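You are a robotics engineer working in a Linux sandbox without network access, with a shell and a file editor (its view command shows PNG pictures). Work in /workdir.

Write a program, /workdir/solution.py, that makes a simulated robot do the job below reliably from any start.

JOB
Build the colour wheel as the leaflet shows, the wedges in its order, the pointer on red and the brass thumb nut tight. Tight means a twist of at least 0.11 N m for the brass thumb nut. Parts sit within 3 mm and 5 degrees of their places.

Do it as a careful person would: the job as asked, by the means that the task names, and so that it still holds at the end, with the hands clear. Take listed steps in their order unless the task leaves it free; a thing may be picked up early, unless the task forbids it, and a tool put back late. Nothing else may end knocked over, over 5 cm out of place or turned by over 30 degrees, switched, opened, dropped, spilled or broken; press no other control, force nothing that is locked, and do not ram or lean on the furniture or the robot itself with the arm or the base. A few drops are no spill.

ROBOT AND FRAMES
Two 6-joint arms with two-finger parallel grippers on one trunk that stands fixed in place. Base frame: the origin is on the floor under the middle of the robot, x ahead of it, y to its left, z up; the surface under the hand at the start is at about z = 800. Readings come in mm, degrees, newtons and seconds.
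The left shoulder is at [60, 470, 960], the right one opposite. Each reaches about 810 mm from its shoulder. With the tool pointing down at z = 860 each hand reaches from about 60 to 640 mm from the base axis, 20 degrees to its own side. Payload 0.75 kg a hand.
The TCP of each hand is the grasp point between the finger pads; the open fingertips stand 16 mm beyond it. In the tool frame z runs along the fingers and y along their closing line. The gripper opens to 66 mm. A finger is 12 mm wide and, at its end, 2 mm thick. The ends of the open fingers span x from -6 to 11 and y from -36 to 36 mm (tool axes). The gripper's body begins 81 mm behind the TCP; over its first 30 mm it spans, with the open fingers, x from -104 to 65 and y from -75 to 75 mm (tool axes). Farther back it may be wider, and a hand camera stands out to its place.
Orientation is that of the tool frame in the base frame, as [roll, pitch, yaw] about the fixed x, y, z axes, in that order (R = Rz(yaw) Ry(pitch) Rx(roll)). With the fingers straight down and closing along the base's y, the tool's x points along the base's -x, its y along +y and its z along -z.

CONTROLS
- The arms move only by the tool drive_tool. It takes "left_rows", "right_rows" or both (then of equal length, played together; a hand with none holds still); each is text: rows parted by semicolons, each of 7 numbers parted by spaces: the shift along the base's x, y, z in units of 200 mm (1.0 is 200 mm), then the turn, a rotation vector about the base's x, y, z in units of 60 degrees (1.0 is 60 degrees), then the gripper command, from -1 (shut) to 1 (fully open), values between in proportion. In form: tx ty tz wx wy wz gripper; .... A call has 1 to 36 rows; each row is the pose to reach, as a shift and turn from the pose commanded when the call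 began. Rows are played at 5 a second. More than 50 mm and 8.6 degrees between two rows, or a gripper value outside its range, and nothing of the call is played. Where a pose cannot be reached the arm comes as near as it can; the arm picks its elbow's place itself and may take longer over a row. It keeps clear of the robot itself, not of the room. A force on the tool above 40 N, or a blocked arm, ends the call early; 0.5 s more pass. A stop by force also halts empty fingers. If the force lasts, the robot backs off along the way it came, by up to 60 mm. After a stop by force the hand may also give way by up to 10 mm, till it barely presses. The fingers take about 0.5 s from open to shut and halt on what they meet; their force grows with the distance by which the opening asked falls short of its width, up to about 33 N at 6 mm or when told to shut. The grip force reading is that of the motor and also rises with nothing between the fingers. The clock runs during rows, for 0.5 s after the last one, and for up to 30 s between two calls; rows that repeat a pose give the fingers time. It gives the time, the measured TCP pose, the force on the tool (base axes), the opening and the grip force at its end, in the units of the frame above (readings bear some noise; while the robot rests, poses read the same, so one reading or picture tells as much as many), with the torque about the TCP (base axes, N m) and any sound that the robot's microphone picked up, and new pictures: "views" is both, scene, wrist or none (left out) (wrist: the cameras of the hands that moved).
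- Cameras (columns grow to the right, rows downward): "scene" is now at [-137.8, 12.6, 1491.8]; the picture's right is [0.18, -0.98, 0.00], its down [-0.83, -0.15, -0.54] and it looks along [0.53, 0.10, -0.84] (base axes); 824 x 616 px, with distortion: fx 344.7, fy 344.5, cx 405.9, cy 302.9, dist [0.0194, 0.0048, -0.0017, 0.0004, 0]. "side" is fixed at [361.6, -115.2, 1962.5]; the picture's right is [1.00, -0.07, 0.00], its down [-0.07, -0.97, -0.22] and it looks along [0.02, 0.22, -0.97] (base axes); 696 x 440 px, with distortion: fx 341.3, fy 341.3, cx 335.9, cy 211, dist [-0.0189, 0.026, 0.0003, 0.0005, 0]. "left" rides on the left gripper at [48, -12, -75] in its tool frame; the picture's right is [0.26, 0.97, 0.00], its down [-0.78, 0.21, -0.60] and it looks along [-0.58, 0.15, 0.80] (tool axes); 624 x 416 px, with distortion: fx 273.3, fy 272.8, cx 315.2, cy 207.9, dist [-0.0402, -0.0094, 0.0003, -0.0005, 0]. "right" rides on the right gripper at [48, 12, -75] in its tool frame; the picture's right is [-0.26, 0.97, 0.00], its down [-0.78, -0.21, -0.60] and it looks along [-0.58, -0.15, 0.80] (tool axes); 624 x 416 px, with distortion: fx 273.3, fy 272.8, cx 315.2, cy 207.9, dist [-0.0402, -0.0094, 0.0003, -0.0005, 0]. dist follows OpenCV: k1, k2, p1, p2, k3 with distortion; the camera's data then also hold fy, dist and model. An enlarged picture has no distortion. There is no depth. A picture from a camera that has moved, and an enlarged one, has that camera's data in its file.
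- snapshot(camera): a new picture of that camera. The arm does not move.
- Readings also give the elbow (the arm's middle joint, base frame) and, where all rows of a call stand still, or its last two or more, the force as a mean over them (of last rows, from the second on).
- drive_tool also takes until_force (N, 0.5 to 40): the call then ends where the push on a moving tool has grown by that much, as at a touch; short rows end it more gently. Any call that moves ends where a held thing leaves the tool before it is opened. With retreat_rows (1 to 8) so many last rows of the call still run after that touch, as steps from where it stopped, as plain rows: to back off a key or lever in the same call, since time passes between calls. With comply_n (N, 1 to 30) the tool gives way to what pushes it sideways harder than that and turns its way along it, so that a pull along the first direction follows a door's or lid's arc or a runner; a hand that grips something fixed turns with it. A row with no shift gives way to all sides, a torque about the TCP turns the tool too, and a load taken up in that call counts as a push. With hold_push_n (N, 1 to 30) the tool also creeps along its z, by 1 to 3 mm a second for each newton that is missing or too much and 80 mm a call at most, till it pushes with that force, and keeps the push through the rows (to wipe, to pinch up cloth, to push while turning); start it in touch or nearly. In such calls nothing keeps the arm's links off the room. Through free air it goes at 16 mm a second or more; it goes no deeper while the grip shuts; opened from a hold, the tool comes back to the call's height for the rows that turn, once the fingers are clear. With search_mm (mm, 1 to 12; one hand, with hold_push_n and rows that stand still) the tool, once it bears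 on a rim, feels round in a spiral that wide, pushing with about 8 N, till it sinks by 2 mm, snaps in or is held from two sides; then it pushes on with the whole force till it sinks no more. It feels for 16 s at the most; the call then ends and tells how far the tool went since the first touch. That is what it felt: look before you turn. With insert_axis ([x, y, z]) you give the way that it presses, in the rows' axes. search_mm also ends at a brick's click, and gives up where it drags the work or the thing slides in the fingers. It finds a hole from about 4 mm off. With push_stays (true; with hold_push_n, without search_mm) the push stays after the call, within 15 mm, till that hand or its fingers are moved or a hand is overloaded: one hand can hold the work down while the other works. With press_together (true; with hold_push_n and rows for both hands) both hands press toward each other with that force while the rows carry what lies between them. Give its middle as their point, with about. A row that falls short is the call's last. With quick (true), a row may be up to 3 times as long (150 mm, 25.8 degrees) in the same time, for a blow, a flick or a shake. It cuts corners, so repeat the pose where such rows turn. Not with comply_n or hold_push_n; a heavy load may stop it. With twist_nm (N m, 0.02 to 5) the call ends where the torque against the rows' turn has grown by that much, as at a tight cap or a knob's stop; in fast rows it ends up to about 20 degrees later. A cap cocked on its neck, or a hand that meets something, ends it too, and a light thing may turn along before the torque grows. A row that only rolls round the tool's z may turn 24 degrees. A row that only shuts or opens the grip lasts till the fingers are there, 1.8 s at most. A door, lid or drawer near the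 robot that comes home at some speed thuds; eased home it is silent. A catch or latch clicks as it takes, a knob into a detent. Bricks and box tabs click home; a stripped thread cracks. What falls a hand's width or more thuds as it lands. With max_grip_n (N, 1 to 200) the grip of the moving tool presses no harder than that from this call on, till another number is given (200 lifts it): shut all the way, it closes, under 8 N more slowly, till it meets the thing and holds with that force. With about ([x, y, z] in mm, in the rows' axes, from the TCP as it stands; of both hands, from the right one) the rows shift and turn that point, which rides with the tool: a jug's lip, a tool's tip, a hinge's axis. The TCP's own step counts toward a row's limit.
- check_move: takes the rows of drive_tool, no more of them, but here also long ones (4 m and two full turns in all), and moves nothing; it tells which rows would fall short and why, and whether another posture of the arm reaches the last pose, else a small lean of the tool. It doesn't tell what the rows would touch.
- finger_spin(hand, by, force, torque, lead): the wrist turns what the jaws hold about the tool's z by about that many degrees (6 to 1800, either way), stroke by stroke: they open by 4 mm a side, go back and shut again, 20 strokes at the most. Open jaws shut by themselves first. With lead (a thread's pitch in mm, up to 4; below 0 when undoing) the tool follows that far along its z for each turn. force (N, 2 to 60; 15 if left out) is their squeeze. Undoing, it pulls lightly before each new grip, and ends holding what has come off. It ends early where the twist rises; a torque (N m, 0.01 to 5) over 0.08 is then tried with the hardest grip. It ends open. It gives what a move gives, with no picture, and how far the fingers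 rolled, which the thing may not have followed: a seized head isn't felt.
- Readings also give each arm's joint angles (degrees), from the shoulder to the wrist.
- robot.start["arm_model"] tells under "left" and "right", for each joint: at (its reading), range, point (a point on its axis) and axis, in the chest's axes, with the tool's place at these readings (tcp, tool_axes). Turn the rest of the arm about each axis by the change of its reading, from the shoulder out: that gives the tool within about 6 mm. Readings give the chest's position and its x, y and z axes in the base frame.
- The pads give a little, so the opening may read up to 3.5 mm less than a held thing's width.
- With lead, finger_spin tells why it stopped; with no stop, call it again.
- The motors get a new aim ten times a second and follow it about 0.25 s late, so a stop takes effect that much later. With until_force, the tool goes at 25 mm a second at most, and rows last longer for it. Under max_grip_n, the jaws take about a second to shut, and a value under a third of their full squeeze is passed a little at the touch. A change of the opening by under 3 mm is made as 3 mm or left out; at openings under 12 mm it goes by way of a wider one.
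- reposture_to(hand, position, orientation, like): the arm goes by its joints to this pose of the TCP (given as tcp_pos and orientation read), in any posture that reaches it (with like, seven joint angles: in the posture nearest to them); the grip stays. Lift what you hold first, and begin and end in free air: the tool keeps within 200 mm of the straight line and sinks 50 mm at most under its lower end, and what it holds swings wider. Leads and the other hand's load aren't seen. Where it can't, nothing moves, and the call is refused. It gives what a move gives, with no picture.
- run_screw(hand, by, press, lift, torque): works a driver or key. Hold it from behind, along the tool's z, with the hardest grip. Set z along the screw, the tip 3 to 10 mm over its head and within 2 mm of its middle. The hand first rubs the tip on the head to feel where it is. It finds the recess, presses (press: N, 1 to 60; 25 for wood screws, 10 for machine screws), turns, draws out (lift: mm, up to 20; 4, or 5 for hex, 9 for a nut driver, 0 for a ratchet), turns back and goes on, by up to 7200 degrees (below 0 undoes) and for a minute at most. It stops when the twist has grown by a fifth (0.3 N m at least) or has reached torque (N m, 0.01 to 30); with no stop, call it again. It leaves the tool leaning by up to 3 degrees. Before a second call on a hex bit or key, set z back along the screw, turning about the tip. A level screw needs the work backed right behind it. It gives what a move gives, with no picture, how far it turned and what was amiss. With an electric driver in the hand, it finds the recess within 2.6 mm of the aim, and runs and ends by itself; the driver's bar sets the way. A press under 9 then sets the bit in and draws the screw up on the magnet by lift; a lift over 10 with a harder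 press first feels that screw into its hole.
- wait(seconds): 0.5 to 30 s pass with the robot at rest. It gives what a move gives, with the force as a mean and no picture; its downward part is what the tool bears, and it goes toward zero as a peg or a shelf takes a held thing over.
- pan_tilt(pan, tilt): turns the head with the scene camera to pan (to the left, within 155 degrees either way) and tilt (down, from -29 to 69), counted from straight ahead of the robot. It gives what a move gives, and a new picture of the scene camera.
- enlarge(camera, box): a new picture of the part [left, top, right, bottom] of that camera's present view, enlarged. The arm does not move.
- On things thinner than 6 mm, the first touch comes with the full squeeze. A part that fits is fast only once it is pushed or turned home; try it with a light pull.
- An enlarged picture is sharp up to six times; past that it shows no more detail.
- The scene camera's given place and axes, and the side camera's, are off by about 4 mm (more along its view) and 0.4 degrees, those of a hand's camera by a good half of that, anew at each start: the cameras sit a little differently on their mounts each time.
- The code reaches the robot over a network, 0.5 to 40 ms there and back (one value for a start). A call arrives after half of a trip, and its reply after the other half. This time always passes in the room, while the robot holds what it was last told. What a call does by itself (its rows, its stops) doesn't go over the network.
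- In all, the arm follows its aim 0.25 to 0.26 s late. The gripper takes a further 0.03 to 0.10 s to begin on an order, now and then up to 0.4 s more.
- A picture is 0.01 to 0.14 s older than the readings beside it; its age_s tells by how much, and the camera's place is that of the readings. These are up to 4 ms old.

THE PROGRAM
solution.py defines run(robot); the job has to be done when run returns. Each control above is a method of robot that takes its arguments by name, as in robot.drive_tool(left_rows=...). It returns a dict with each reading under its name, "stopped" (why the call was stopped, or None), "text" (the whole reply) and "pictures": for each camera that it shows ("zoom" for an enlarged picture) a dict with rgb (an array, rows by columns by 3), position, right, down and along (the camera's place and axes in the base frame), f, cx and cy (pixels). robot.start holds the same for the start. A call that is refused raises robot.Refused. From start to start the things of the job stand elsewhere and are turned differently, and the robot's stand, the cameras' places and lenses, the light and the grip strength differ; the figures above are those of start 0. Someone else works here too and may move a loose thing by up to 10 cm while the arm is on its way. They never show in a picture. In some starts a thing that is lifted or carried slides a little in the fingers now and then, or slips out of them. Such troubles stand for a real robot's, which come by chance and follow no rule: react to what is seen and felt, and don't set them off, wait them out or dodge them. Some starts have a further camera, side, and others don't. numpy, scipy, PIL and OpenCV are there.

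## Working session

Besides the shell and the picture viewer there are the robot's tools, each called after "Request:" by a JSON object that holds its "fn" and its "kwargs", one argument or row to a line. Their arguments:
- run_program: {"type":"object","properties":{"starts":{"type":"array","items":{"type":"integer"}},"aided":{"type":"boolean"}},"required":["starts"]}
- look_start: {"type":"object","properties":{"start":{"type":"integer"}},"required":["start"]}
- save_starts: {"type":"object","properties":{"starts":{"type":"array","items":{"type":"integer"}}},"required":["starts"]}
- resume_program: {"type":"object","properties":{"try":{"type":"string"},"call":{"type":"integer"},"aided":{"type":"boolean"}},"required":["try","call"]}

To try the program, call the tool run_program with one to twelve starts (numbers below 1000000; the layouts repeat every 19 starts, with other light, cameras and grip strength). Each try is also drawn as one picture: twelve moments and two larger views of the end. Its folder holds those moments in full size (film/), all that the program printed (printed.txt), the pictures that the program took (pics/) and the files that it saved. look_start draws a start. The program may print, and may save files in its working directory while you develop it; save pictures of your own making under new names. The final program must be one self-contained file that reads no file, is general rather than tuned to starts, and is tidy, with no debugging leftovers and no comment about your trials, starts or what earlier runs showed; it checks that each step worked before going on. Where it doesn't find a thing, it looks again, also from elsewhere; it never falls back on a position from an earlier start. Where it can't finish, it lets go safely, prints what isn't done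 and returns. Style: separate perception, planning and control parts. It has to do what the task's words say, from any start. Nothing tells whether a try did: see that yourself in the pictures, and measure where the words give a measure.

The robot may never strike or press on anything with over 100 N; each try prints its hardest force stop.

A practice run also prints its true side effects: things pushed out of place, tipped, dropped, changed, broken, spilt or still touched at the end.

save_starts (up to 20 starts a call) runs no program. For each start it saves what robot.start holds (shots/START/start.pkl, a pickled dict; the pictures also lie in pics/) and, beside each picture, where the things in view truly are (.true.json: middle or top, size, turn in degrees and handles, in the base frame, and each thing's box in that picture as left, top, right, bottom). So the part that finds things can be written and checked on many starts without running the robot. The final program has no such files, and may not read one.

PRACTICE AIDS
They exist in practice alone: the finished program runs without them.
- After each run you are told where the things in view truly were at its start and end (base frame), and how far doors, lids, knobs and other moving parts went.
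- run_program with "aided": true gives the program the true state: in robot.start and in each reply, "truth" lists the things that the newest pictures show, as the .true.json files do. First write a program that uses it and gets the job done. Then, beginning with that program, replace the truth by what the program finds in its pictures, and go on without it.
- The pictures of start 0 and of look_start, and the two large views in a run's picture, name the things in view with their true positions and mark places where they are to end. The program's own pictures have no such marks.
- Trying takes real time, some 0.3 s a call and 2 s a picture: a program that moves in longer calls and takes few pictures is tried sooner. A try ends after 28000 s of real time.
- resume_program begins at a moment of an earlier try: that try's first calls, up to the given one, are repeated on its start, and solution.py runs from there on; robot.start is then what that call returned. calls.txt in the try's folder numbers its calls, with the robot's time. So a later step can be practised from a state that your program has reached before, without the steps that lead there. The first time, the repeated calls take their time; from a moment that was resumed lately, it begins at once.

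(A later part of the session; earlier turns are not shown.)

```bash
cd /workdir/dev; cat a_geom.py b_shapes.py
```

```text
"""Build the colour wheel: eight wedges, the hub, the pointer and the thumb nut.

Lengths are in mm and angles in degrees. A pose is a 4 x 4 matrix, in the robot's
base frame unless its name says otherwise.
"""
import copy
import itertools

import cv2
import numpy as np
from scipy.spatial import ConvexHull
from scipy.spatial.transform import Rotation


# =============================================================================
# Geometry
# =============================================================================

UP = np.array([0.0, 0.0, 1.0])


def unit(v):
    v = np.asarray(v, float)
    return v / np.maximum(np.linalg.norm(v, axis=-1, keepdims=True), 1e-12)


def wrap(angle):
    return (angle + 180.0) % 360.0 - 180.0


def heading(angle):
    return np.array([np.cos(np.radians(angle)), np.sin(np.radians(angle)), 0.0])


def bearing(v):
    return np.degrees(np.arctan2(v[1], v[0]))


def make_pose(rotation=None, position=None):
    pose = np.eye(4)
    if rotation is not None:
        pose[:3, :3] = rotation
    if position is not None:
        pose[:3, 3] = position
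    return pose


def shift(x, y=None, z=None):
    return make_pose(position=x if y is None else (x, y, z))


def turn(rotvec):
    return make_pose(cv2.Rodrigues(np.radians(np.asarray(rotvec, float)))[0])


def turn_z(angle):
    return turn(UP * angle)


def turn_about(point, rotvec):
    return shift(point) @ turn(rotvec) @ shift(-np.asarray(point))


def inverse(pose):
    rotation = pose[:3, :3].T
    return make_pose(rotation, -rotation @ pose[:3, 3])


def apply(pose, points):
    return np.asarray(points, float) @ pose[:3, :3].T + pose[:3, 3]


def rotvec_of(pose):
    return Rotation.from_matrix(pose[:3, :3]).as_rotvec(degrees=True)


def difference(goal, pose):
    """Shift and turn, about the base's axes, that take pose to goal."""
    return goal[:3, 3] - pose[:3, 3], rotvec_of(goal @ inverse(pose))


def angle_between(a, b):
    return np.degrees(np.arccos(np.clip(unit(a) @ unit(b), -1.0, 1.0)))


def swing(a, b):
    """Rotation vector of the least turn that takes direction a to direction b."""
    return unit(np.cross(a, b)) * angle_between(a, b)


def tilt_of(pose):
    return angle_between(pose[:3, 2], UP)


def yaw_of(pose):
    return bearing(pose[:3, 0])


def levelled(pose):
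    return turn_about(pose[:3, 3], swing(pose[:3, 2], UP)) @ pose


def blend(a, b, share):
    move, rotvec = difference(b, a)
    return make_pose(turn(share * rotvec)[:3, :3] @ a[:3, :3], a[:3, 3] + share * move)


def circle(radius, count=48, start=0.0):
    angles = np.radians(start + np.arange(count) * 360.0 / count)
    return radius * np.column_stack([np.cos(angles), np.sin(angles)])


def octagon(apothem):
    return circle(apothem / np.cos(np.pi / 8), 8, -22.5)


# =============================================================================
# Solids
# =============================================================================

SHARP, SMOOTH, HOLE, RIM, OUTLINE, CREASE = range(6)


class Hull:
    """A convex solid, kept as its corners and its face planes."""

    def __init__(self, corners):
        self.corners = np.asarray(corners, float)
        planes = ConvexHull(self.corners).equations
        self.planes = planes[np.unique(planes.round(4), axis=0, return_index=True)[1]]

    def distance(self, points):
        """About how far outside the solid the points lie (below zero inside)."""
        return (points @ self.planes[:, :3].T + self.planes[:, 3]).max(axis=-1)

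    def hides(self, eye, points, grow):
        """Which points the solid, grown by so much, covers from the eye."""
        start = self.planes[:, :3] @ eye + self.planes[:, 3] - grow
        slope = (points - eye) @ self.planes[:, :3].T
        cross = -start / np.where(np.abs(slope) < 1e-9, 1e-9, slope)
        enter = np.where(slope <= -1e-9, cross, 0.0).max(axis=1)
        leave = np.where(slope > -1e-9, cross, 1.0).min(axis=1)
        return np.maximum(enter, 0) < np.minimum(leave, 1)


def raised(outline, z):
    return np.column_stack([outline, np.full(len(outline), z)])


def prism_hull(outline, low, high):
    return Hull(np.vstack([raised(outline, low), raised(outline, high)]))


def edge_rows(a, b, first, second, kind, spacing):
    """Samples along an edge: point, tangent, the two faces' normals and the kind."""
    length = np.linalg.norm(b - a)
    margin = 1.5 if length > 8 else 0.0
    count = max(1, round((length - 2 * margin) / spacing))
    steps = margin + (np.arange(count) + 0.5) * (length - 2 * margin) / count
    return [np.r_[a + step * unit(b - a), unit(b - a), first, second, kind] for step in steps]


def prism_rows(outline, low, high, spacing, hole=0.0):
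    """Edge samples of an anticlockwise outline drawn out along z."""
    starts = raised(outline, 0.0)
    ends = np.roll(starts, -1, axis=0)
    normals = np.cross(unit(ends - starts), UP)
    rows = []
    for z, lid in ((low, -UP), (high, UP)):
        for a, b, normal in zip(starts, ends, normals):
            rows += edge_rows(a + z * UP, b + z * UP, lid, normal, SHARP, spacing)
        if hole:
            rows += [np.r_[hole * d + z * UP, np.cross(UP, d), lid, -d, HOLE]
                     for d in raised(circle(1.0, 16), 0.0)]
    for corner, before, after in zip(starts, np.roll(normals, 1, axis=0), normals):
        if np.cross(before, after)[2] > 0:
            rows += edge_rows(corner + low * UP, corner + high * UP, before, after,
                              SHARP if before @ after < 0.8 else SMOOTH, spacing)
    return rows


def lathe_rows(profile, kinds):
    """Edge samples of a profile (radius, z) turned about z, with a kind for each inner corner."""
    rows = []
    for before, corner, after, kind in zip(profile, profile[1:], profile[2:], kinds):
        count = 16 if kind == HOLE else 36
        line = np.array([(radius, 0, z) for radius, z in (before, corner, after)], float)
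        first, second = np.cross(unit(np.diff(line, axis=0)), [0, 1, 0])
        if kind == HOLE and not first[2]:
            first, second = second, first
        for spin in (turn_z(angle) for angle in np.arange(count) * 360.0 / count):
            if kind is not None:
                rows.append(np.r_[apply(spin, [line[1], [0, 1, 0], first, second]).ravel(), kind])
            if corner[0] == after[0] and kind != HOLE:
                sides = [apply(spin, heading(side * 180 / count)) for side in (-1, 1)]
                rows += edge_rows(*apply(spin, line[1:]), *sides, SMOOTH, 2.0)
    return rows


class Edges:
    """The edge samples that an eye can see, in the solid's frame."""

    def __init__(self, points, tangents, outward, kinds):
        self.points, self.tangents, self.outward, self.kinds = points, tangents, outward, kinds

    def only(self, keep):
        return Edges(self.points[keep], self.tangents[keep], self.outward[keep], self.kinds[keep])

    def moved(self, pose):
        return Edges(apply(pose, self.points), self.tangents @ pose[:3, :3].T,
                     self.outward @ pose[:3, :3].T, self.kinds)


class Solid:
    """A rigid thing: samples of its edges, and the convex pieces that it is made of."""

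    def __init__(self, rows, hulls, bevel=0.0):
        rows = np.array(rows)
        self.points, self.tangents, self.first, self.second = np.split(rows[:, :12], 4, axis=1)
        self.kinds = rows[:, 12].astype(int)
        self.hulls, self.bevel = hulls, bevel
        self.corners = np.vstack([hull.corners for hull in hulls])
        self.probes = np.vstack([self.points, self.corners])
        self.radius = np.linalg.norm(self.corners, axis=1).max()

    def edges(self, eye):
        sight = unit(eye - self.points)
        first, second = (np.sum(sight * normal, axis=1) for normal in (self.first, self.second))
        outline = (self.kinds <= SMOOTH) & ((first > 0) != (second > 0))
        crease = (self.kinds == SHARP) & (np.minimum(first, second) > 0.12)
        hole = (self.kinds == HOLE) & (first > 0.3)
        rim = (self.kinds == RIM) & ((second < 0) | (second > 0.3))
        outward = self.first + self.second
        graze = unit(np.cross(self.tangents, sight))
        graze *= np.sign(np.sum(graze * outward, axis=1))[:, None]
        corner = outward / (1 + np.sum(self.first * self.second, axis=1))[:, None]
        rounding = np.where(outline[:, None], graze, unit(outward)) - corner
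        points = self.points + self.bevel * rounding * (outline | crease)[:, None]
        kinds = np.where(outline, OUTLINE, np.where(crease, CREASE, self.kinds))
        edges = Edges(points, self.tangents, np.where(outline[:, None], graze, self.second), kinds)
        edges = edges.only(outline | crease | hole | rim)
        if len(self.hulls) > 1 or rim.any():
            edges = edges.only(~self.hides(eye, edges.points, -self.bevel - 0.3))
        return edges

    def hides(self, eye, points, grow):
        return np.any([hull.hides(eye, points, grow) for hull in self.hulls], axis=0)

    def distance(self, points):
        return np.min([hull.distance(points) for hull in self.hulls], axis=0)

    def lowest(self, pose):
        return apply(pose, self.corners)[:, 2].min()

    def highest(self, pose):
        return apply(pose, self.corners)[:, 2].max()


# =============================================================================
# The kit, and what the leaflet shows
# =============================================================================

TABLE_Z = 800.0
WORK_AREA = np.array([[130.0, -720.0], [780.0, 720.0]])
BOARD_SIZE = np.array([224.0, 800.0, 9.0])
BOARD_Z = TABLE_Z + BOARD_SIZE[2]
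PLATE = 15.0
WALL = 6.0
POST_SHOULDER, POST_TOP = 38.0, 53.0
TRAY_APOTHEM = 96.0
POCKET_IN, POCKET_OUT = 42.9, 91.35
WEDGE_LENGTH, WEDGE_NARROW, WEDGE_HEIGHT = 47.0, 15.5, 22.0
HUB_RADIUS, HUB_HEIGHT = 25.0, 28.0
POINTER_HEIGHT = 10.0
NUT_RADIUS, NUT_HEAD, NUT_COLLAR = 14.0, 10.0, 6.0
THREAD_LENGTH = 8.0
WEDGE_ORDER = ("red", "orange", "yellow", "green", "teal", "blue", "purple", "pink")


def tray_solid():
    """The wheel's base: origin on the post's axis at the pockets' floor, x toward red."""
    spoke = 1.35 / np.cos(np.pi / 8)
    pocket = [(x, side * (x * np.tan(np.pi / 8) - spoke)) for x, side in
              ((POCKET_IN, -1), (POCKET_OUT, -1), (POCKET_OUT, 1), (POCKET_IN, 1))]
    loops = [apply(turn_z(45 * i), raised(pocket, WALL)) for i in range(8)]
    loops += [raised(octagon(39.3), WALL), raised(octagon(TRAY_APOTHEM)[::-1], WALL)]
    rows = [row for loop in loops for a, b in zip(loop, np.roll(loop, -1, axis=0))
            for row in edge_rows(a, b, UP, np.cross(UP, unit(b - a)), RIM, 4.0)]
    return Solid(rows, [prism_hull(octagon(TRAY_APOTHEM), -PLATE, WALL),
                        prism_hull(octagon(6.0), 0.0, POST_SHOULDER),
                        prism_hull(octagon(4.0), POST_SHOULDER, POST_TOP)])


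def wedge_solid():
    """Origin in the middle, x toward the wide end."""
    x, half = WEDGE_LENGTH / 2, WEDGE_HEIGHT / 2
    wide = WEDGE_NARROW + WEDGE_LENGTH * np.tan(np.pi / 8)
    outline = [(-x, -WEDGE_NARROW), (x, -wide), (x, wide), (-x, WEDGE_NARROW)]
    return Solid(prism_rows(outline, -half, half, 3.0), [prism_hull(outline, -half, half)], 0.8)


def hub_solid():
    half = HUB_HEIGHT / 2
    return Solid(prism_rows(circle(HUB_RADIUS), -half, half, 3.0),
                 [prism_hull(circle(HUB_RADIUS, 24), -half, half)], 0.6)


def pointer_solid():
    """Origin in the middle of the hole, x toward the tip."""
    half = POINTER_HEIGHT / 2
    arc = np.array([15.0 * heading(angle)[:2] for angle in np.linspace(36.87, 143.13, 10)])
    tail, tip = [(-34, 9), (-34, -9)], [(66, -1.5), (66, 1.5)]
    pieces = [circle(15.0, 16), tail + [(0, -9), (0, 9)], tip + [(12, 9), (12, -9)]]
    return Solid(prism_rows([*tip, *arc, *tail, *-arc], -half, half, 3.0, hole=6.5),
                 [prism_hull(piece, -half, half) for piece in pieces])


def nut_solid():
    """Origin in the middle of the knurled, chamfered head, the collar below it."""
    top, bottom = NUT_HEAD / 2, -NUT_HEAD / 2 - NUT_COLLAR
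    head = [(NUT_RADIUS - 1, top), (NUT_RADIUS, top - 1), (NUT_RADIUS, 1 - top), (NUT_RADIUS - 1, -top)]
    profile = [(4.3, 0), (4.3, top), *head, (8, -top), (8, bottom), (4.3, bottom), (4.3, 0)]
    rows = lathe_rows(profile, [HOLE, SHARP, SMOOTH, SMOOTH, SHARP, None, SHARP, HOLE])
    return Solid(rows, [Hull(np.vstack([raised(circle(radius, 16), z) for radius, z in head])),
                        prism_hull(circle(8.0, 16), bottom, -top)])


def board_solid():
    x, y, z = BOARD_SIZE / 2
    outline = [(-x, -y), (x, -y), (x, y), (-x, y)]
    return Solid(prism_rows(outline, -z, z, 8.0), [prism_hull(outline, -z, z)])


TRAY, WEDGE, HUB, POINTER, NUT, BOARD = (
    tray_solid(), wedge_solid(), hub_solid(), pointer_solid(), nut_solid(), board_solid())


class Part:
    """A piece of the kit: its shape and seat, where it was last seen, and how it was handled."""

    def __init__(self, name, solid, seat):
        self.name, self.solid, self.seat = name, solid, seat
        self.round = solid in (HUB, NUT)
        self.pose = None
        self.on_tray = None
        self.takes, self.set_downs = [], 0


def kit():
    """The parts in the leaflet's order: red at the far side, then clockwise, then the stack."""
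    ring = shift((POCKET_IN + POCKET_OUT) / 2, 0, WEDGE_HEIGHT / 2)
    nut_z = HUB_HEIGHT + POINTER_HEIGHT + NUT_COLLAR + NUT_HEAD / 2
    return [Part(name, WEDGE, turn_z(-45 * i) @ ring) for i, name in enumerate(WEDGE_ORDER)] + [
        Part("hub", HUB, shift(0, 0, HUB_HEIGHT / 2)),
        Part("pointer", POINTER, shift(0, 0, HUB_HEIGHT + POINTER_HEIGHT / 2)),
        Part("nut", NUT, shift(0, 0, nut_z))]


# =============================================================================
# The gripper
# =============================================================================

FULL_GAP = 66.0
TIP_Z = 16.1
PAD_X = 3.6
FINGER_TIP = np.array([(-1.3, 0, TIP_Z), (8.6, 0, TIP_Z), (8.6, 1.5, TIP_Z), (-1.3, 1.5, TIP_Z)])
FINGER_WAIST = np.array([(-9.2, 0, -20), (19.0, 0, -20), (15.8, 16.8, -20), (-6.0, 16.8, -20)])
FINGER_ROOT = np.array([(-17, 3, -56), (24, 3, -56), (26, 34, -56), (-17, 34, -56)])
KNUCKLE = np.array([(x, y, z) for x in (-17, 27) for y in (6, 36) for z in (-42, -81)], float)


def finger_solid():
    """The finger on the +y side, in the tool's frame, with the gripper shut."""
    rows = (edge_rows(FINGER_TIP[0], FINGER_WAIST[0], UP, UP, SHARP, 2.0)
            + edge_rows(FINGER_TIP[0], FINGER_TIP[1], UP, UP, SHARP, 1.0)
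            + edge_rows(FINGER_TIP[2], FINGER_WAIST[2], UP, UP, SHARP, 2.0))
    return Solid(rows, [Hull(np.vstack([FINGER_TIP, FINGER_WAIST])),
                        Hull(np.vstack([FINGER_WAIST, FINGER_ROOT])), Hull(KNUCKLE)])


FINGER = finger_solid()
BODY = Hull(list(itertools.product((-104, 65), (-75, 75), (-81, -140))))


def finger_poses(tool, gap):
    """Frames of the two fingers; the second is the mirror image of the first."""
    return [tool @ np.diag([1.0, side, 1.0, 1.0]) @ shift(0, gap / 2, 0) for side in (1, -1)]
```

```bash
cd /workdir/dev; cat c_track.py d_find.py e_hand.py e_hand2.py
```

```text
# =============================================================================
# Perception: pictures, colours, and fitting solids to them
# =============================================================================

HUES = {"red": (-8, 10), "orange": (16, 33), "yellow": (44, 64), "green": (85, 125),
        "teal": (155, 190), "blue": (212, 232), "purple": (255, 305), "pink": (-40, -13),
        "nut": (34, 50)}


def ramp(value, zero, one):
    return np.clip((value - zero) / (one - zero), 0.0, 1.0)


def likeness(image, name):
    """From 0 to 1, how well each pixel's colour suits the named part."""
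    hue, saturation, value = cv2.split(cv2.cvtColor(image / 255.0, cv2.COLOR_RGB2HSV))
    if name == "hub":
        return ramp(saturation, 0.38, 0.22) * ramp(value, 0.10, 0.25)
    if name == "pointer":
        return ramp(saturation, 0.40, 0.22) * ramp(value, 0.15, 0.60)
    low, high = HUES[name]
    off = np.abs(wrap(hue - (low + high) / 2)) - (high - low) / 2
    suits = ramp(off, 7.0, 0.0) * ramp(value, 0.04, 0.10)
    if name == "orange":
        excess = image[..., 0] - image[..., 1]
        return suits * np.maximum(ramp(excess, 42, 66), ramp(excess / (image[..., 0] + 8), .33, .45))
    if name == "nut":
        glare = ramp(value, 0.74, 0.86) * np.maximum(ramp(off, 22.0, 15.0), ramp(saturation, 0.15, 0.08))
        return np.maximum(suits * ramp(saturation, 0.50, 0.72), 0.6 * glare)
    pale, full = {"yellow": (0.28, 0.50), "purple": (0.09, 0.20)}.get(name, (0.12, 0.26))
    return suits * ramp(saturation, pale, full)


class View:
    """A picture with its camera."""

    def __init__(self, picture):
        self.image = cv2.GaussianBlur(picture["rgb"].astype(np.float32), (0, 0), 0.7)
        self.height, self.width = self.image.shape[:2]
        red, green, blue = cv2.split(np.log(self.image + 25.0))
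        self.tones = cv2.merge([(red + green + blue) / 3, 1.8 * (red - green), 1.3 * (blue - green)])
        axes = np.column_stack([picture["right"], picture["down"], picture["along"]])
        self.pose = make_pose(Rotation.from_matrix(axes).as_matrix(), picture["position"])
        self.focal = np.array([picture["f"], picture.get("fy", picture["f"])], float)
        self.centre = np.array([picture["cx"], picture["cy"]], float)
        self.dist = np.array(picture.get("dist", np.zeros(5)), float)
        self.covers = []
        self._likeness, self._steps = {}, {}

    @property
    def eye(self):
        return self.pose[:3, 3]

    def seen_from(self, frame):
        """The same picture, with all places counted in another frame."""
        view, back = copy.copy(self), inverse(frame)
        view.pose = back @ self.pose
        view.covers = [(solid, back @ pose) for solid, pose in self.covers]
        return view

    def box(self, points):
        """A box in the picture, of the picture's own shape, that holds these points."""
        size = np.array([self.width, self.height])
        pixels = np.clip(self.project(points), 0, size)
        half = size * np.clip((np.ptp(pixels, axis=0) / size).max(), 1 / 6, 1.0) / 2
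        middle = np.clip((pixels.min(axis=0) + pixels.max(axis=0)) / 2, half, size - half)
        return [int(round(v)) for v in (*(middle - half), *(middle + half))]

    def project(self, points):
        points = (np.atleast_2d(points) - self.eye) @ self.pose[:3, :3]
        xy = points[:, :2] / np.maximum(points[:, 2:], 1.0)
        if self.dist.any():
            k1, k2, p1, p2, k3 = self.dist
            x, y = xy.T
            r2 = np.minimum(x * x + y * y, 2.8)
            xy = (xy * (1 + r2 * (k1 + r2 * (k2 + r2 * k3)))[:, None]
                  + np.column_stack([2 * p1 * x * y + p2 * (r2 + 2 * x * x),
                                     2 * p2 * x * y + p1 * (r2 + 2 * y * y)]))
        return xy * self.focal + self.centre

    def rays(self, pixels):
        matrix = np.diag([*self.focal, 1.0])
        matrix[:2, 2] = self.centre
        xy = cv2.undistortPoints(np.array(pixels, float).reshape(-1, 1, 2), matrix, self.dist)[:, 0]
        return unit(raised(xy, 1.0) @ self.pose[:3, :3].T)

    def on_level(self, pixels, z):
        """The points at height z that these pixels show."""
        rays = self.rays(pixels)
        return self.eye + rays * ((z - self.eye[2]) / np.minimum(rays[:, 2], -1e-3))[:, None]

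    def scale(self, point):
        """Pixels to the millimetre at a point."""
        return self.focal[0] / max((point - self.eye) @ self.pose[:3, 2], 20.0)

    def inside(self, pixels, margin=3):
        return np.all((pixels >= margin) & (pixels < [self.width - margin, self.height - margin]),
                      axis=-1)

    def hidden(self, points, covers):
        hidden = np.zeros(len(points), bool)
        for solid, pose in self.covers + list(covers):
            local = inverse(pose)
            hidden |= solid.hides(apply(local, self.eye), apply(local, points),
                                  1.3 if solid is WEDGE else 0.9)
        return hidden

    def likeness(self, name):
        if name not in self._likeness:
            self._likeness[name] = likeness(self.image, name).astype(np.float32)
        return self._likeness[name]

    def steps(self, slack):
        """For each of eight directions, how clearly an edge runs across it near each pixel."""
        if slack not in self._steps:
            tones = cv2.GaussianBlur(self.tones, (0, 0), 0.8)
            dx, dy = (cv2.Sobel(tones, cv2.CV_32F, *order) / 8 for order in ((1, 0), (0, 1)))
            xx, xy, yy = ((a * b).sum(axis=2) for a, b in ((dx, dx), (dx, dy), (dy, dy)))
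            kernel = cv2.getStructuringElement(cv2.MORPH_ELLIPSE, (2 * slack + 1,) * 2)
            self._steps[slack] = []
            for c, s in circle(1.0, 16)[:8]:
                along = np.maximum(c * c * xx + 2 * c * s * xy + s * s * yy, 0)
                step = np.sqrt(along) - 1.5 * np.sqrt(np.maximum(xx + yy - along, 0))
                step = np.maximum(step, 0).astype(np.float32)
                step = cv2.dilate(step / (step + 0.04), kernel)
                self._steps[slack].append(cv2.GaussianBlur(step, (0, 0), 0.5 * slack + 0.3))
        return self._steps[slack]


def sample(image, pixels):
    pixels = pixels.astype(np.float32)
    return cv2.remap(image, pixels[..., 0], pixels[..., 1], cv2.INTER_LINEAR,
                     borderMode=cv2.BORDER_REPLICATE)


class Model:
    """Solids that are fixed to each other, each with its colour's name and its pose."""

    def __init__(self, members, covers=()):
        self.members, self.covers = members, list(covers)

    def visible(self, view, pose):
        """For each member: its name, its visible edges, their pixels and outward normals."""
        placed = [(solid, pose @ local) for _, solid, local in self.members]
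        for i, (name, solid, _) in enumerate(self.members):
            edges = solid.edges(apply(inverse(placed[i][1]), view.eye)).moved(placed[i][1])
            others = [other for j, other in enumerate(placed) if j != i]
            edges = edges.only(view.inside(view.project(edges.points))
                               & ~view.hidden(edges.points, self.covers + others))
            if len(edges.points):
                pixels = view.project(edges.points)
                run = unit(view.project(edges.points + 0.1 * edges.tangents) - pixels)
                normals = np.column_stack([run[:, 1], -run[:, 0]])
                out = view.project(edges.points + 0.1 * edges.outward) - pixels
                normals *= np.where(np.sum(out * normals, axis=1) < 0, -1, 1)[:, None]
                yield name, edges, pixels, normals


def model_of(part, covers=()):
    return Model([(part.name, part.solid, np.eye(4))], covers)


def slide_search(view, model, poses, window, slack):
    """Shift each pose in the picture to where edges and colour agree; best first."""
    steps, results = view.steps(slack), []
    size = 2 * window + 1
    for pose in poses:
        total, count = np.zeros((size, size), np.float32), 0
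        for name, edges, pixels, normals in model.visible(view, pose):
            bins = np.round(np.arctan2(normals[:, 1], normals[:, 0]) / (np.pi / 8)).astype(int) % 8
            stride = max(1, len(pixels) // 80)
            for i in range(0, len(pixels), stride):
                patch = window_of(steps[bins[i]], pixels[i], size)
                if name and edges.kinds[i] == OUTLINE:
                    colour, depth = view.likeness(name), (slack + 2.5) * normals[i]
                    inner = window_of(colour, pixels[i] - depth, size)
                    outer = window_of(colour, pixels[i] + depth, size)
                    patch = 0.6 * patch + 0.5 * inner - 0.3 * outer
                total += stride * patch
                count += stride
        if count >= 12:
            row, column = np.unravel_index(total.argmax(), total.shape)
            middle = np.clip(view.project(pose[:3, 3])[0], 0, [view.width, view.height])
            before, after = view.rays([middle, middle + [column - window, row - window]])
            moved = pose.copy()
            moved[:3, 3] += (after - before) * np.linalg.norm(pose[:3, 3] - view.eye)
            results.append((total.max() / (count + 10), moved))
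    return sorted(results, key=lambda result: -result[0])


def window_of(image, pixel, size):
    return cv2.getRectSubPix(image, (size, size), (round(pixel[0]), round(pixel[1])))


def nearest_edges(view, name, kinds, pixels, normals, reach):
    """Along each normal, the offset of the most likely edge, and its strength."""
    offsets = np.arange(-np.ceil(reach) - 2.5, np.ceil(reach) + 2.6, 0.5)
    line = pixels[:, None] + offsets[None, :, None] * normals[:, None]
    tones = sample(view.tones, line)
    change = tones[:, 7:-3] - tones[:, 3:-7]
    change[..., 0] *= np.where(kinds == OUTLINE, 0.7, 1.5)[:, None]
    strength = np.linalg.norm(change, axis=2)
    darkening = (kinds == RIM) | (kinds == HOLE)
    if darkening.any():
        bright = sample(view.image, line).sum(axis=2)
        drop = (bright[:, 3:-7] - bright[:, 7:-3]) / (bright.max(axis=1, keepdims=True) + 60)
        strength[darkening] = 1.5 * np.maximum(drop[darkening], 0)
    merit = strength / (strength + 0.25)
    if name:
        colour = sample(view.likeness(name), line)
        inner, outer = colour[:, :-10], colour[:, 10:]
        merit *= np.where((kinds == OUTLINE)[:, None], (0.35 + 0.65 * inner) * (1 - 0.6 * outer),
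                          np.where((kinds == CREASE)[:, None],
                                   0.35 + 0.65 * np.minimum(inner, outer), 1.0))
    offsets = offsets[5:-5]
    peak = np.zeros(strength.shape, bool)
    peak[:, 1:-1] = (strength[:, 1:-1] >= strength[:, :-2]) & (strength[:, 1:-1] > strength[:, 2:])
    merit *= peak * np.exp(-0.5 * (offsets / reach) ** 2)
    best, rows = np.clip(merit.argmax(axis=1), 1, len(offsets) - 2), np.arange(len(pixels))
    before, at, after = (strength[rows, best + step] for step in (-1, 0, 1))
    fine = 0.25 * (before - after) / np.minimum(before - 2 * at + after, -1e-6)
    return offsets[best] + np.clip(fine, -0.3, 0.3), at * peak[rows, best]


class Fit:
    """A fitted pose, with the share of its visible edges that the picture bears out."""

    def __init__(self, pose, support=0.0, count=0, spread=None):
        self.pose, self.support, self.count = pose, support, count
        self.spread = np.full(6, np.inf) if spread is None else spread


def refine(view, model, pose, reach, prior, sigma):
    """Pull the model's edges onto the picture's, held by a prior pose of that spread."""
    fit = Fit(pose)
    for reach in [max(reach * share, 2.0) for share in (1, 0.8, 0.6, 0.45, 0.3, 0.2)] + [2.0]:
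        found = [(edges.points, pixels, normals,
                  *nearest_edges(view, name, edges.kinds, pixels, normals, reach))
                 for name, edges, pixels, normals in model.visible(view, pose)]
        if not found:
            return Fit(pose)
        points, pixels, normals, offsets, strength = map(np.concatenate, zip(*found))
        slope = np.column_stack([np.sum((view.project(points + 0.1 * axis) - pixels) * normals, 1)
                                 for axis in np.eye(3)]) / 0.1
        jacobian = np.hstack([slope, np.radians(np.cross(points - pose[:3, 3], slope))])
        trust = ramp(strength, 0.04, 0.16)
        pull, firmness = np.concatenate(difference(prior, pose)), 1.0 / np.square(sigma)
        step, tolerance = np.zeros(6), max(0.6, reach / 4)
        for _ in range(5):
            misfit = (offsets - jacobian @ step) / tolerance
            weights = trust / (1 + misfit ** 2) ** 2 / (2 * tolerance) ** 2
            normal = jacobian.T @ (weights[:, None] * jacobian) + np.diag(firmness)
            step = np.linalg.solve(normal, jacobian.T @ (weights * offsets) + firmness * pull)
        pose = shift(step[:3]) @ turn_about(pose[:3, 3], step[3:]) @ pose
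        agree = trust * ramp(np.abs(offsets - jacobian @ step), 1.6, 0.6)
        fit = Fit(pose, agree.mean(), int(agree.sum()), np.sqrt(np.diag(np.linalg.inv(normal))))
    return fit


def colour_share(view, part, pose):
    """How much of the part's outline has the part's colour just inside it, and not outside."""
    for name, edges, pixels, normals in model_of(part).visible(view, pose):
        outline = edges.kinds == OUTLINE
        if outline.any():
            depths = np.array([-2.0, -1.0, 1.5]) * max(view.scale(pose[:3, 3]), 2.0)
            line = pixels[outline, None] + depths[None, :, None] * normals[outline, None]
            deep, shallow, outer = sample(view.likeness(name), line).T
            return float(np.mean(np.maximum(deep, shallow) - 0.5 * outer))
    return 0.0


# =============================================================================
# Perception: finding the tray and the parts
# =============================================================================

def attitudes(part, thorough):
    """Orientations in which a loose part may be lying."""
    if part.solid is NUT:
        rings = ((0, 1), (25, 6), (50, 10), (75, 14), (100, 14), (135, 8), (180, 1))
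        return [turn(tilt * heading(a)) for tilt, count in rings
                for a in np.arange(count) * 360.0 / count]
    if part.solid is HUB:
        rings = ((0, 1), (20, 6), (45, 8), (90, 12)) if thorough else ((0, 1), (18, 6))
        return [turn(tilt * heading(a)) for tilt, count in rings
                for a in np.arange(count) * 360.0 / count]
    if part.solid is POINTER:
        tips = [turn([roll, 0, 0]) for roll in ((0, 28, -28, 90) if thorough else (0, 28, -28))]
        return [turn_z(yaw) @ tip for yaw in range(0, 360, 6) for tip in tips]
    tips = [np.eye(4)]
    if thorough:
        tips += [turn(25 * heading(a)) for a in range(0, 360, 90)]
        tips += [turn([0, 90, 0]), turn([0, -90, 0]), turn([90, 0, 0]) @ turn_z(-22.5)]
    return [turn_z(yaw) @ tip for yaw in range(0, 360, 10) for tip in tips]


def blobs(view, part, count):
    """Pixels around which there is a patch of the part's colour, of about its size."""
    size = {NUT: 9.0, POINTER: 9.0, HUB: 15.0, WEDGE: 16.0}[part.solid]
    middle = view.on_level([view.width / 2, view.height / 2], BOARD_Z)[0]
    size = min(size * view.scale(middle), 40.0)
    colour = cv2.resize(view.likeness(part.name), None, fx=0.25, fy=0.25,
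                        interpolation=cv2.INTER_AREA)
    score = (cv2.GaussianBlur(colour, (0, 0), size / 4)
             - 1.2 * cv2.GaussianBlur(colour, (0, 0), 2.5 * size / 4))
    peaks = (score == cv2.dilate(score, np.ones((2 * int(size / 4) + 3,) * 2))) & (score > 0.04)
    pixels = np.argwhere(peaks)[np.argsort(-score[peaks]), ::-1] * 4 + 1.5
    if not len(pixels):
        return []
    places = view.on_level(pixels, BOARD_Z + 10)
    within = (np.all((places[:, :2] > WORK_AREA[0]) & (places[:, :2] < WORK_AREA[1]), axis=1)
              & ~view.hidden(places, []))
    return list(pixels[within][:count])


def merit_of(view, part, fit):
    """One figure, from 0 to 1, for how surely the fit shows the part."""
    share = ramp(colour_share(view, part, fit.pose), 0.0, 0.55)
    return fit.support * share * ramp(fit.count, 8, 30)


def upright(part, pose):
    """The same solid, with its z turned up where its symmetry allows."""
    if part.solid is not NUT and pose[2, 2] < 0:
        pose = pose @ turn([180, 0, 0])
    return shift(pose[:3, 3]) @ turn(swing(UP, pose[:3, 2])) if part.round else pose


def best_fit(view, part, guesses, window, sigma, covers=(), keep=4):
    """Search around the guesses and refine the most promising; gives the merit and the fit."""
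    model, best = model_of(part, covers), (0.0, Fit(guesses[0]))
    scale = view.scale(guesses[0][:3, 3])
    slack = int(np.clip(round(1.2 * scale), 1, 4))
    for _, pose in slide_search(view, model, guesses, int(window * scale) + 1, slack)[:keep]:
        fit = refine(view, model, pose, 3.0 * slack + 1, pose, sigma)
        merit = merit_of(view, part, fit)
        if merit > best[0]:
            best = merit, fit
    best[1].pose = upright(part, best[1].pose)
    return best


def lying(view, part, pixel, attitude, level):
    """The pose in that attitude which rests on the level and shows at the pixel."""
    return shift(view.on_level(pixel, level - part.solid.lowest(attitude))[0]) @ attitude


def detect(view, part, scene, thorough=False):
    """Look for a part anywhere in the picture; gives the merit and the fit."""
    best = (0.0, None)
    for pixel in blobs(view, part, 6 if thorough else 4):
        level = BOARD_Z
        for _ in range(2):
            level = scene.level_at(view.on_level(pixel, level + 10)[0])
        guesses = [lying(view, part, pixel, attitude, level) for attitude in attitudes(part, thorough)]
        found = best_fit(view, part, guesses, 28 if part.solid is POINTER else 16,
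                         [30, 30, 5, 12, 12, 12], keep=8 if thorough else 4)
        best = max(best, found, key=lambda result: result[0])
        if best[0] > 0.72:
            break
    return best


def detect_tray(view):
    """Find the tray by the pattern of its pale walls, as seen from straight above."""
    step, z = 2.0, BOARD_Z + PLATE + WALL
    xs, ys = (np.arange(low - 100, high + 100, step) for low, high in WORK_AREA.T)
    grid = np.stack(np.meshgrid(xs, ys, [z], indexing="ij"), axis=-1).reshape(-1, 3)
    pixels = view.project(grid).reshape(len(xs), len(ys), 2)
    above = sample(view.tones[..., 0], pixels)
    above = (above - cv2.GaussianBlur(above, (0, 0), 4)).clip(-0.3, 0.3) * view.inside(pixels)
    best = (-np.inf, None)
    for yaw in range(-21, 22, 3):
        pattern = np.zeros((105, 105), np.float32)
        for point in apply(turn_z(yaw), TRAY.points - 1.5 * TRAY.second) / step + 52:
            pattern[int(round(point[0])), int(round(point[1]))] = 1
        pattern = cv2.GaussianBlur(pattern, (0, 0), 0.8) - cv2.GaussianBlur(pattern, (0, 0), 4)
        score = cv2.matchTemplate(above.astype(np.float32), pattern, cv2.TM_CCORR)
        i, j = np.unravel_index(score.argmax(), score.shape)
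        if score.max() > best[0]:
            best = score.max(), shift(xs[i + 52], ys[j + 52], z - WALL) @ turn_z(yaw)
    return best[1]


def turned_by_colours(view, scene, tray):
    """Of the tray's eight like turns, the one that its wedges bear out, else the one it had."""
    before = 0.0 if scene.tray is None else yaw_of(scene.tray)
    wedges = [part for part in scene.parts if part.solid is WEDGE and part.on_tray is not None]
    return max((tray @ turn_z(45 * i) for i in range(8)),
               key=lambda pose: sum(colour_share(view, part, pose @ part.on_tray) for part in wedges)
               - abs(wrap(yaw_of(pose) - before)) / 300)


def flattened(pose, z):
    return shift(*pose[:2, 3], z) @ turn_z(yaw_of(levelled(pose)))


def fit_flat(view, model, pose, window, turns):
    """Fit something that lies flat at a known height, anywhere in a window around a pose."""
    scale, z = view.scale(pose[:3, 3]), pose[2, 3]
    found = slide_search(view, model, [pose @ turn_z(yaw) for yaw in turns], int(window * scale) + 1, 2)
    guesses = [shift(view.on_level(view.project(guess[:3, 3]), z)[0] - guess[:3, 3]) @ guess
               for _, guess in found[:3]]
    fits = [refine(view, model, guess, 9, guess, [9, 9, 4, 1, 1, 5]) for guess in guesses + [pose]]
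    return max(fits, key=lambda fit: fit.support)


def finger_edges(gap):
    """Points, tangents and outward directions of the finger edges that a hand camera sees."""
    outward = np.where(np.abs(FINGER.tangents[:, :1]) > 0.9, UP,
                       np.where(FINGER.points[:, :1] < 0, [-1.0, 0, 0], [1.0, 1.0, 0]))
    edges = Edges(FINGER.points, FINGER.tangents, outward, FINGER.kinds)
    both = [edges.moved(pose) for pose in finger_poses(np.eye(4), gap)]
    return [np.vstack([getattr(side, field) for side in both])
            for field in ("points", "tangents", "outward")]


def find_mount(views, mount, gap):
    """Correct the camera's place on the gripper by where the fingers show in its pictures."""
    view = views[0]
    bright = np.mean([np.log(v.image.max(axis=2) + 25.0) for v in views], axis=0)
    points, tangents, outward = finger_edges(gap)

    def pixels_at(offset, nudge=0.0):
        return view.project(apply(view.pose @ inverse(mount), points - offset + nudge))

    run = unit(pixels_at(0.0, 0.1 * tangents) - pixels_at(0.0))
    normals = np.column_stack([run[:, 1], -run[:, 0]])
    normals *= np.sign(np.sum((pixels_at(0.0, 0.1 * outward) - pixels_at(0.0)) * normals, 1))[:, None]
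    best = np.zeros(3)
    for step, count, width in ((1.0, 8, 2.5), (0.4, 3, 1.2), (0.15, 3, 1.0)):
        blurred = cv2.GaussianBlur(bright, (0, 0), width / 2)
        grid = best + step * np.array(list(itertools.product(range(-count, count + 1), repeat=3)))
        pixels = np.array([pixels_at(offset) for offset in grid])
        rise = sample(blurred, pixels + width * normals) - sample(blurred, pixels - width * normals)
        score = (rise / (np.abs(rise) + 0.4)).mean(axis=1)
        best = grid[score.argmax()]
    return shift(best) @ mount, score.max()


def track_tray(view, scene, covers=(), window=8.0):
    """Fit the tray, with what is on it, near where it is believed to be."""
    model, sigma = scene.wheel(covers), [30, 30, 30, 8, 8, 8]
    fits = [refine(view, model, scene.tray, 7, scene.tray, [3, 3, 2, 0.8, 0.8, 1.0])]
    if fits[0].support < 0.78 or window > 10:
        guesses = [shift(0, 0, z) @ turn_about(view.eye, yaw * UP) @ scene.tray
                   for yaw in ((0, -3, 3, -6, 6) if window > 10 else (0,)) for z in (0, -6, 6)]
        found = slide_search(view, model, guesses, int(2 * window * view.scale(scene.tray[:3, 3])), 4)
        fits += [refine(view, model, refine(view, model, pose, 14, pose, sigma).pose, 4, pose, sigma)
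                 for _, pose in found[:3]]
    return max(fits, key=lambda fit: fit.support)


def follow_tray(view, scene):
    """Fit the tray after it may have been dragged a little on the board."""
    model, sigma = scene.wheel(), [20, 20, 1.0, 0.5, 0.5, 6]
    guesses = [scene.tray @ turn_z(yaw) for yaw in range(-9, 5, 2)]
    found = slide_search(view, model, guesses, int(14 * view.scale(scene.tray[:3, 3])), 3)
    return max((refine(view, model, pose, 10, scene.tray, sigma)
                for pose in [scene.tray] + [pose for _, pose in found[:3]]), key=lambda fit: fit.support)


def track_part(view, part, pose, window, covers=()):
    """Fit a part near where it is believed to be; gives the merit and the fit."""
    middle = pose[:3, 3]
    if part.solid is NUT:
        guesses = [pose] + [shift(middle) @ attitude for attitude in attitudes(part, False)]
    elif window < 8:
        guesses = [pose]
    else:
        guesses = [shift(depth * unit(middle - view.eye)) @ turn_about(middle, yaw * UP) @ pose
                   for depth in (0, -9, 9) for yaw in ((0,) if part.round else (0, -7, 7))]
    return best_fit(view, part, guesses, window, [20, 20, 10, 8, 8, 8], covers,
                    keep=8 if part.solid is NUT else 3)


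def track_held(view, part, tool, held, search):
    """Fit a part in the fingers; its pose is counted in the tool's frame."""
    view, sigma = view.seen_from(tool), [6, 1, 6, 3, 8, 4]

    def fitted(pose, reach):
        fit = refine(view, model_of(part), pose, reach, shift(0, -pose[1, 3], 0) @ pose, sigma)
        fit.pose = same_way_round(part, fit.pose, held)
        return merit_of(view, part, fit) * ramp(abs(fit.pose[1, 3]), 6, 2), fit

    results = [fitted(held, 8)]
    if search or results[0][1].support < 0.7:
        guesses = [shift(0, 0, depth) @ turn_about([PAD_X, 0, 10], [0, lean, 0]) @ held
                   for depth in (-4, 0, 4, 9, 14) for lean in (0, -8, 8, -18, 18)]
        found = slide_search(view, model_of(part), guesses, int(9 * view.scale(held[:3, 3])), 3)
        results += [fitted(pose, 10) for _, pose in found[:5]]
    return max(results, key=lambda result: result[0] + 0.04 * (result is results[0]))


def same_way_round(part, pose, like):
    """For a round part, the pose spun about its axis to be most like another."""
    if not part.round:
        return pose
    return make_pose(turn(swing(like[:3, 2], pose[:3, 2]))[:3, :3] @ like[:3, :3], pose[:3, 3])


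def misfit(view, part, pose, like):
    """By how many mm, across the line of sight, two poses of a part differ at the most."""
    points = np.zeros((1, 3)) if part.round else part.solid.corners
    gaps = view.project(apply(pose, points)) - view.project(apply(like, points))
    return np.linalg.norm(gaps, axis=1).max() / view.scale(like[:3, 3])


def seen_on_tray(view, scene, part, tray, tolerance=2.8):
    """A part's pose on the tray if it is in its place, else None.

    The pointer may be turned in its place, and the nut may stand higher on the thread.
    """
    covers = [(TRAY, tray)] + [(other.solid, tray @ other.on_tray) for other in scene.parts
                               if other is not part and other.on_tray is not None]
    places, window, sigma = [part.seat], 5.0, [4, 4, 3, 4, 4, 4]
    if part.solid is POINTER:
        places = [turn_z(yaw) @ part.seat for yaw in range(0, 360, 4)]
        window, sigma = 2.5, [2, 2, 2, 2, 2, 6]
    elif part.solid is NUT:
        places = [shift(0, 0, z) @ part.seat for z in np.arange(0, THREAD_LENGTH + 2, 1.5)]
        window, sigma = 4.0, [2, 2, 4, 1, 1, 1]
    merit, fit = best_fit(view, part, [tray @ place for place in places], window, sigma, covers)
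    found = inverse(tray) @ fit.pose
    if part.solid is POINTER:
        places = [turn_z(yaw_of(found)) @ part.seat]
    off, rise = min((misfit(view, part, fit.pose, tray @ place), abs((found - place)[2, 3]))
                    for place in places)
    LOG("seat", view, scene, part, tray, covers, merit, fit, off)
    shows = merit > 0.4 or (fit.support > 0.7 and fit.count >= 15)
    if not shows or off > tolerance + 0.7 * (part.solid is not WEDGE) or rise > 6.0:
        return None
    return shift(found[:3, 3]) if part.solid is NUT else places[0]
```

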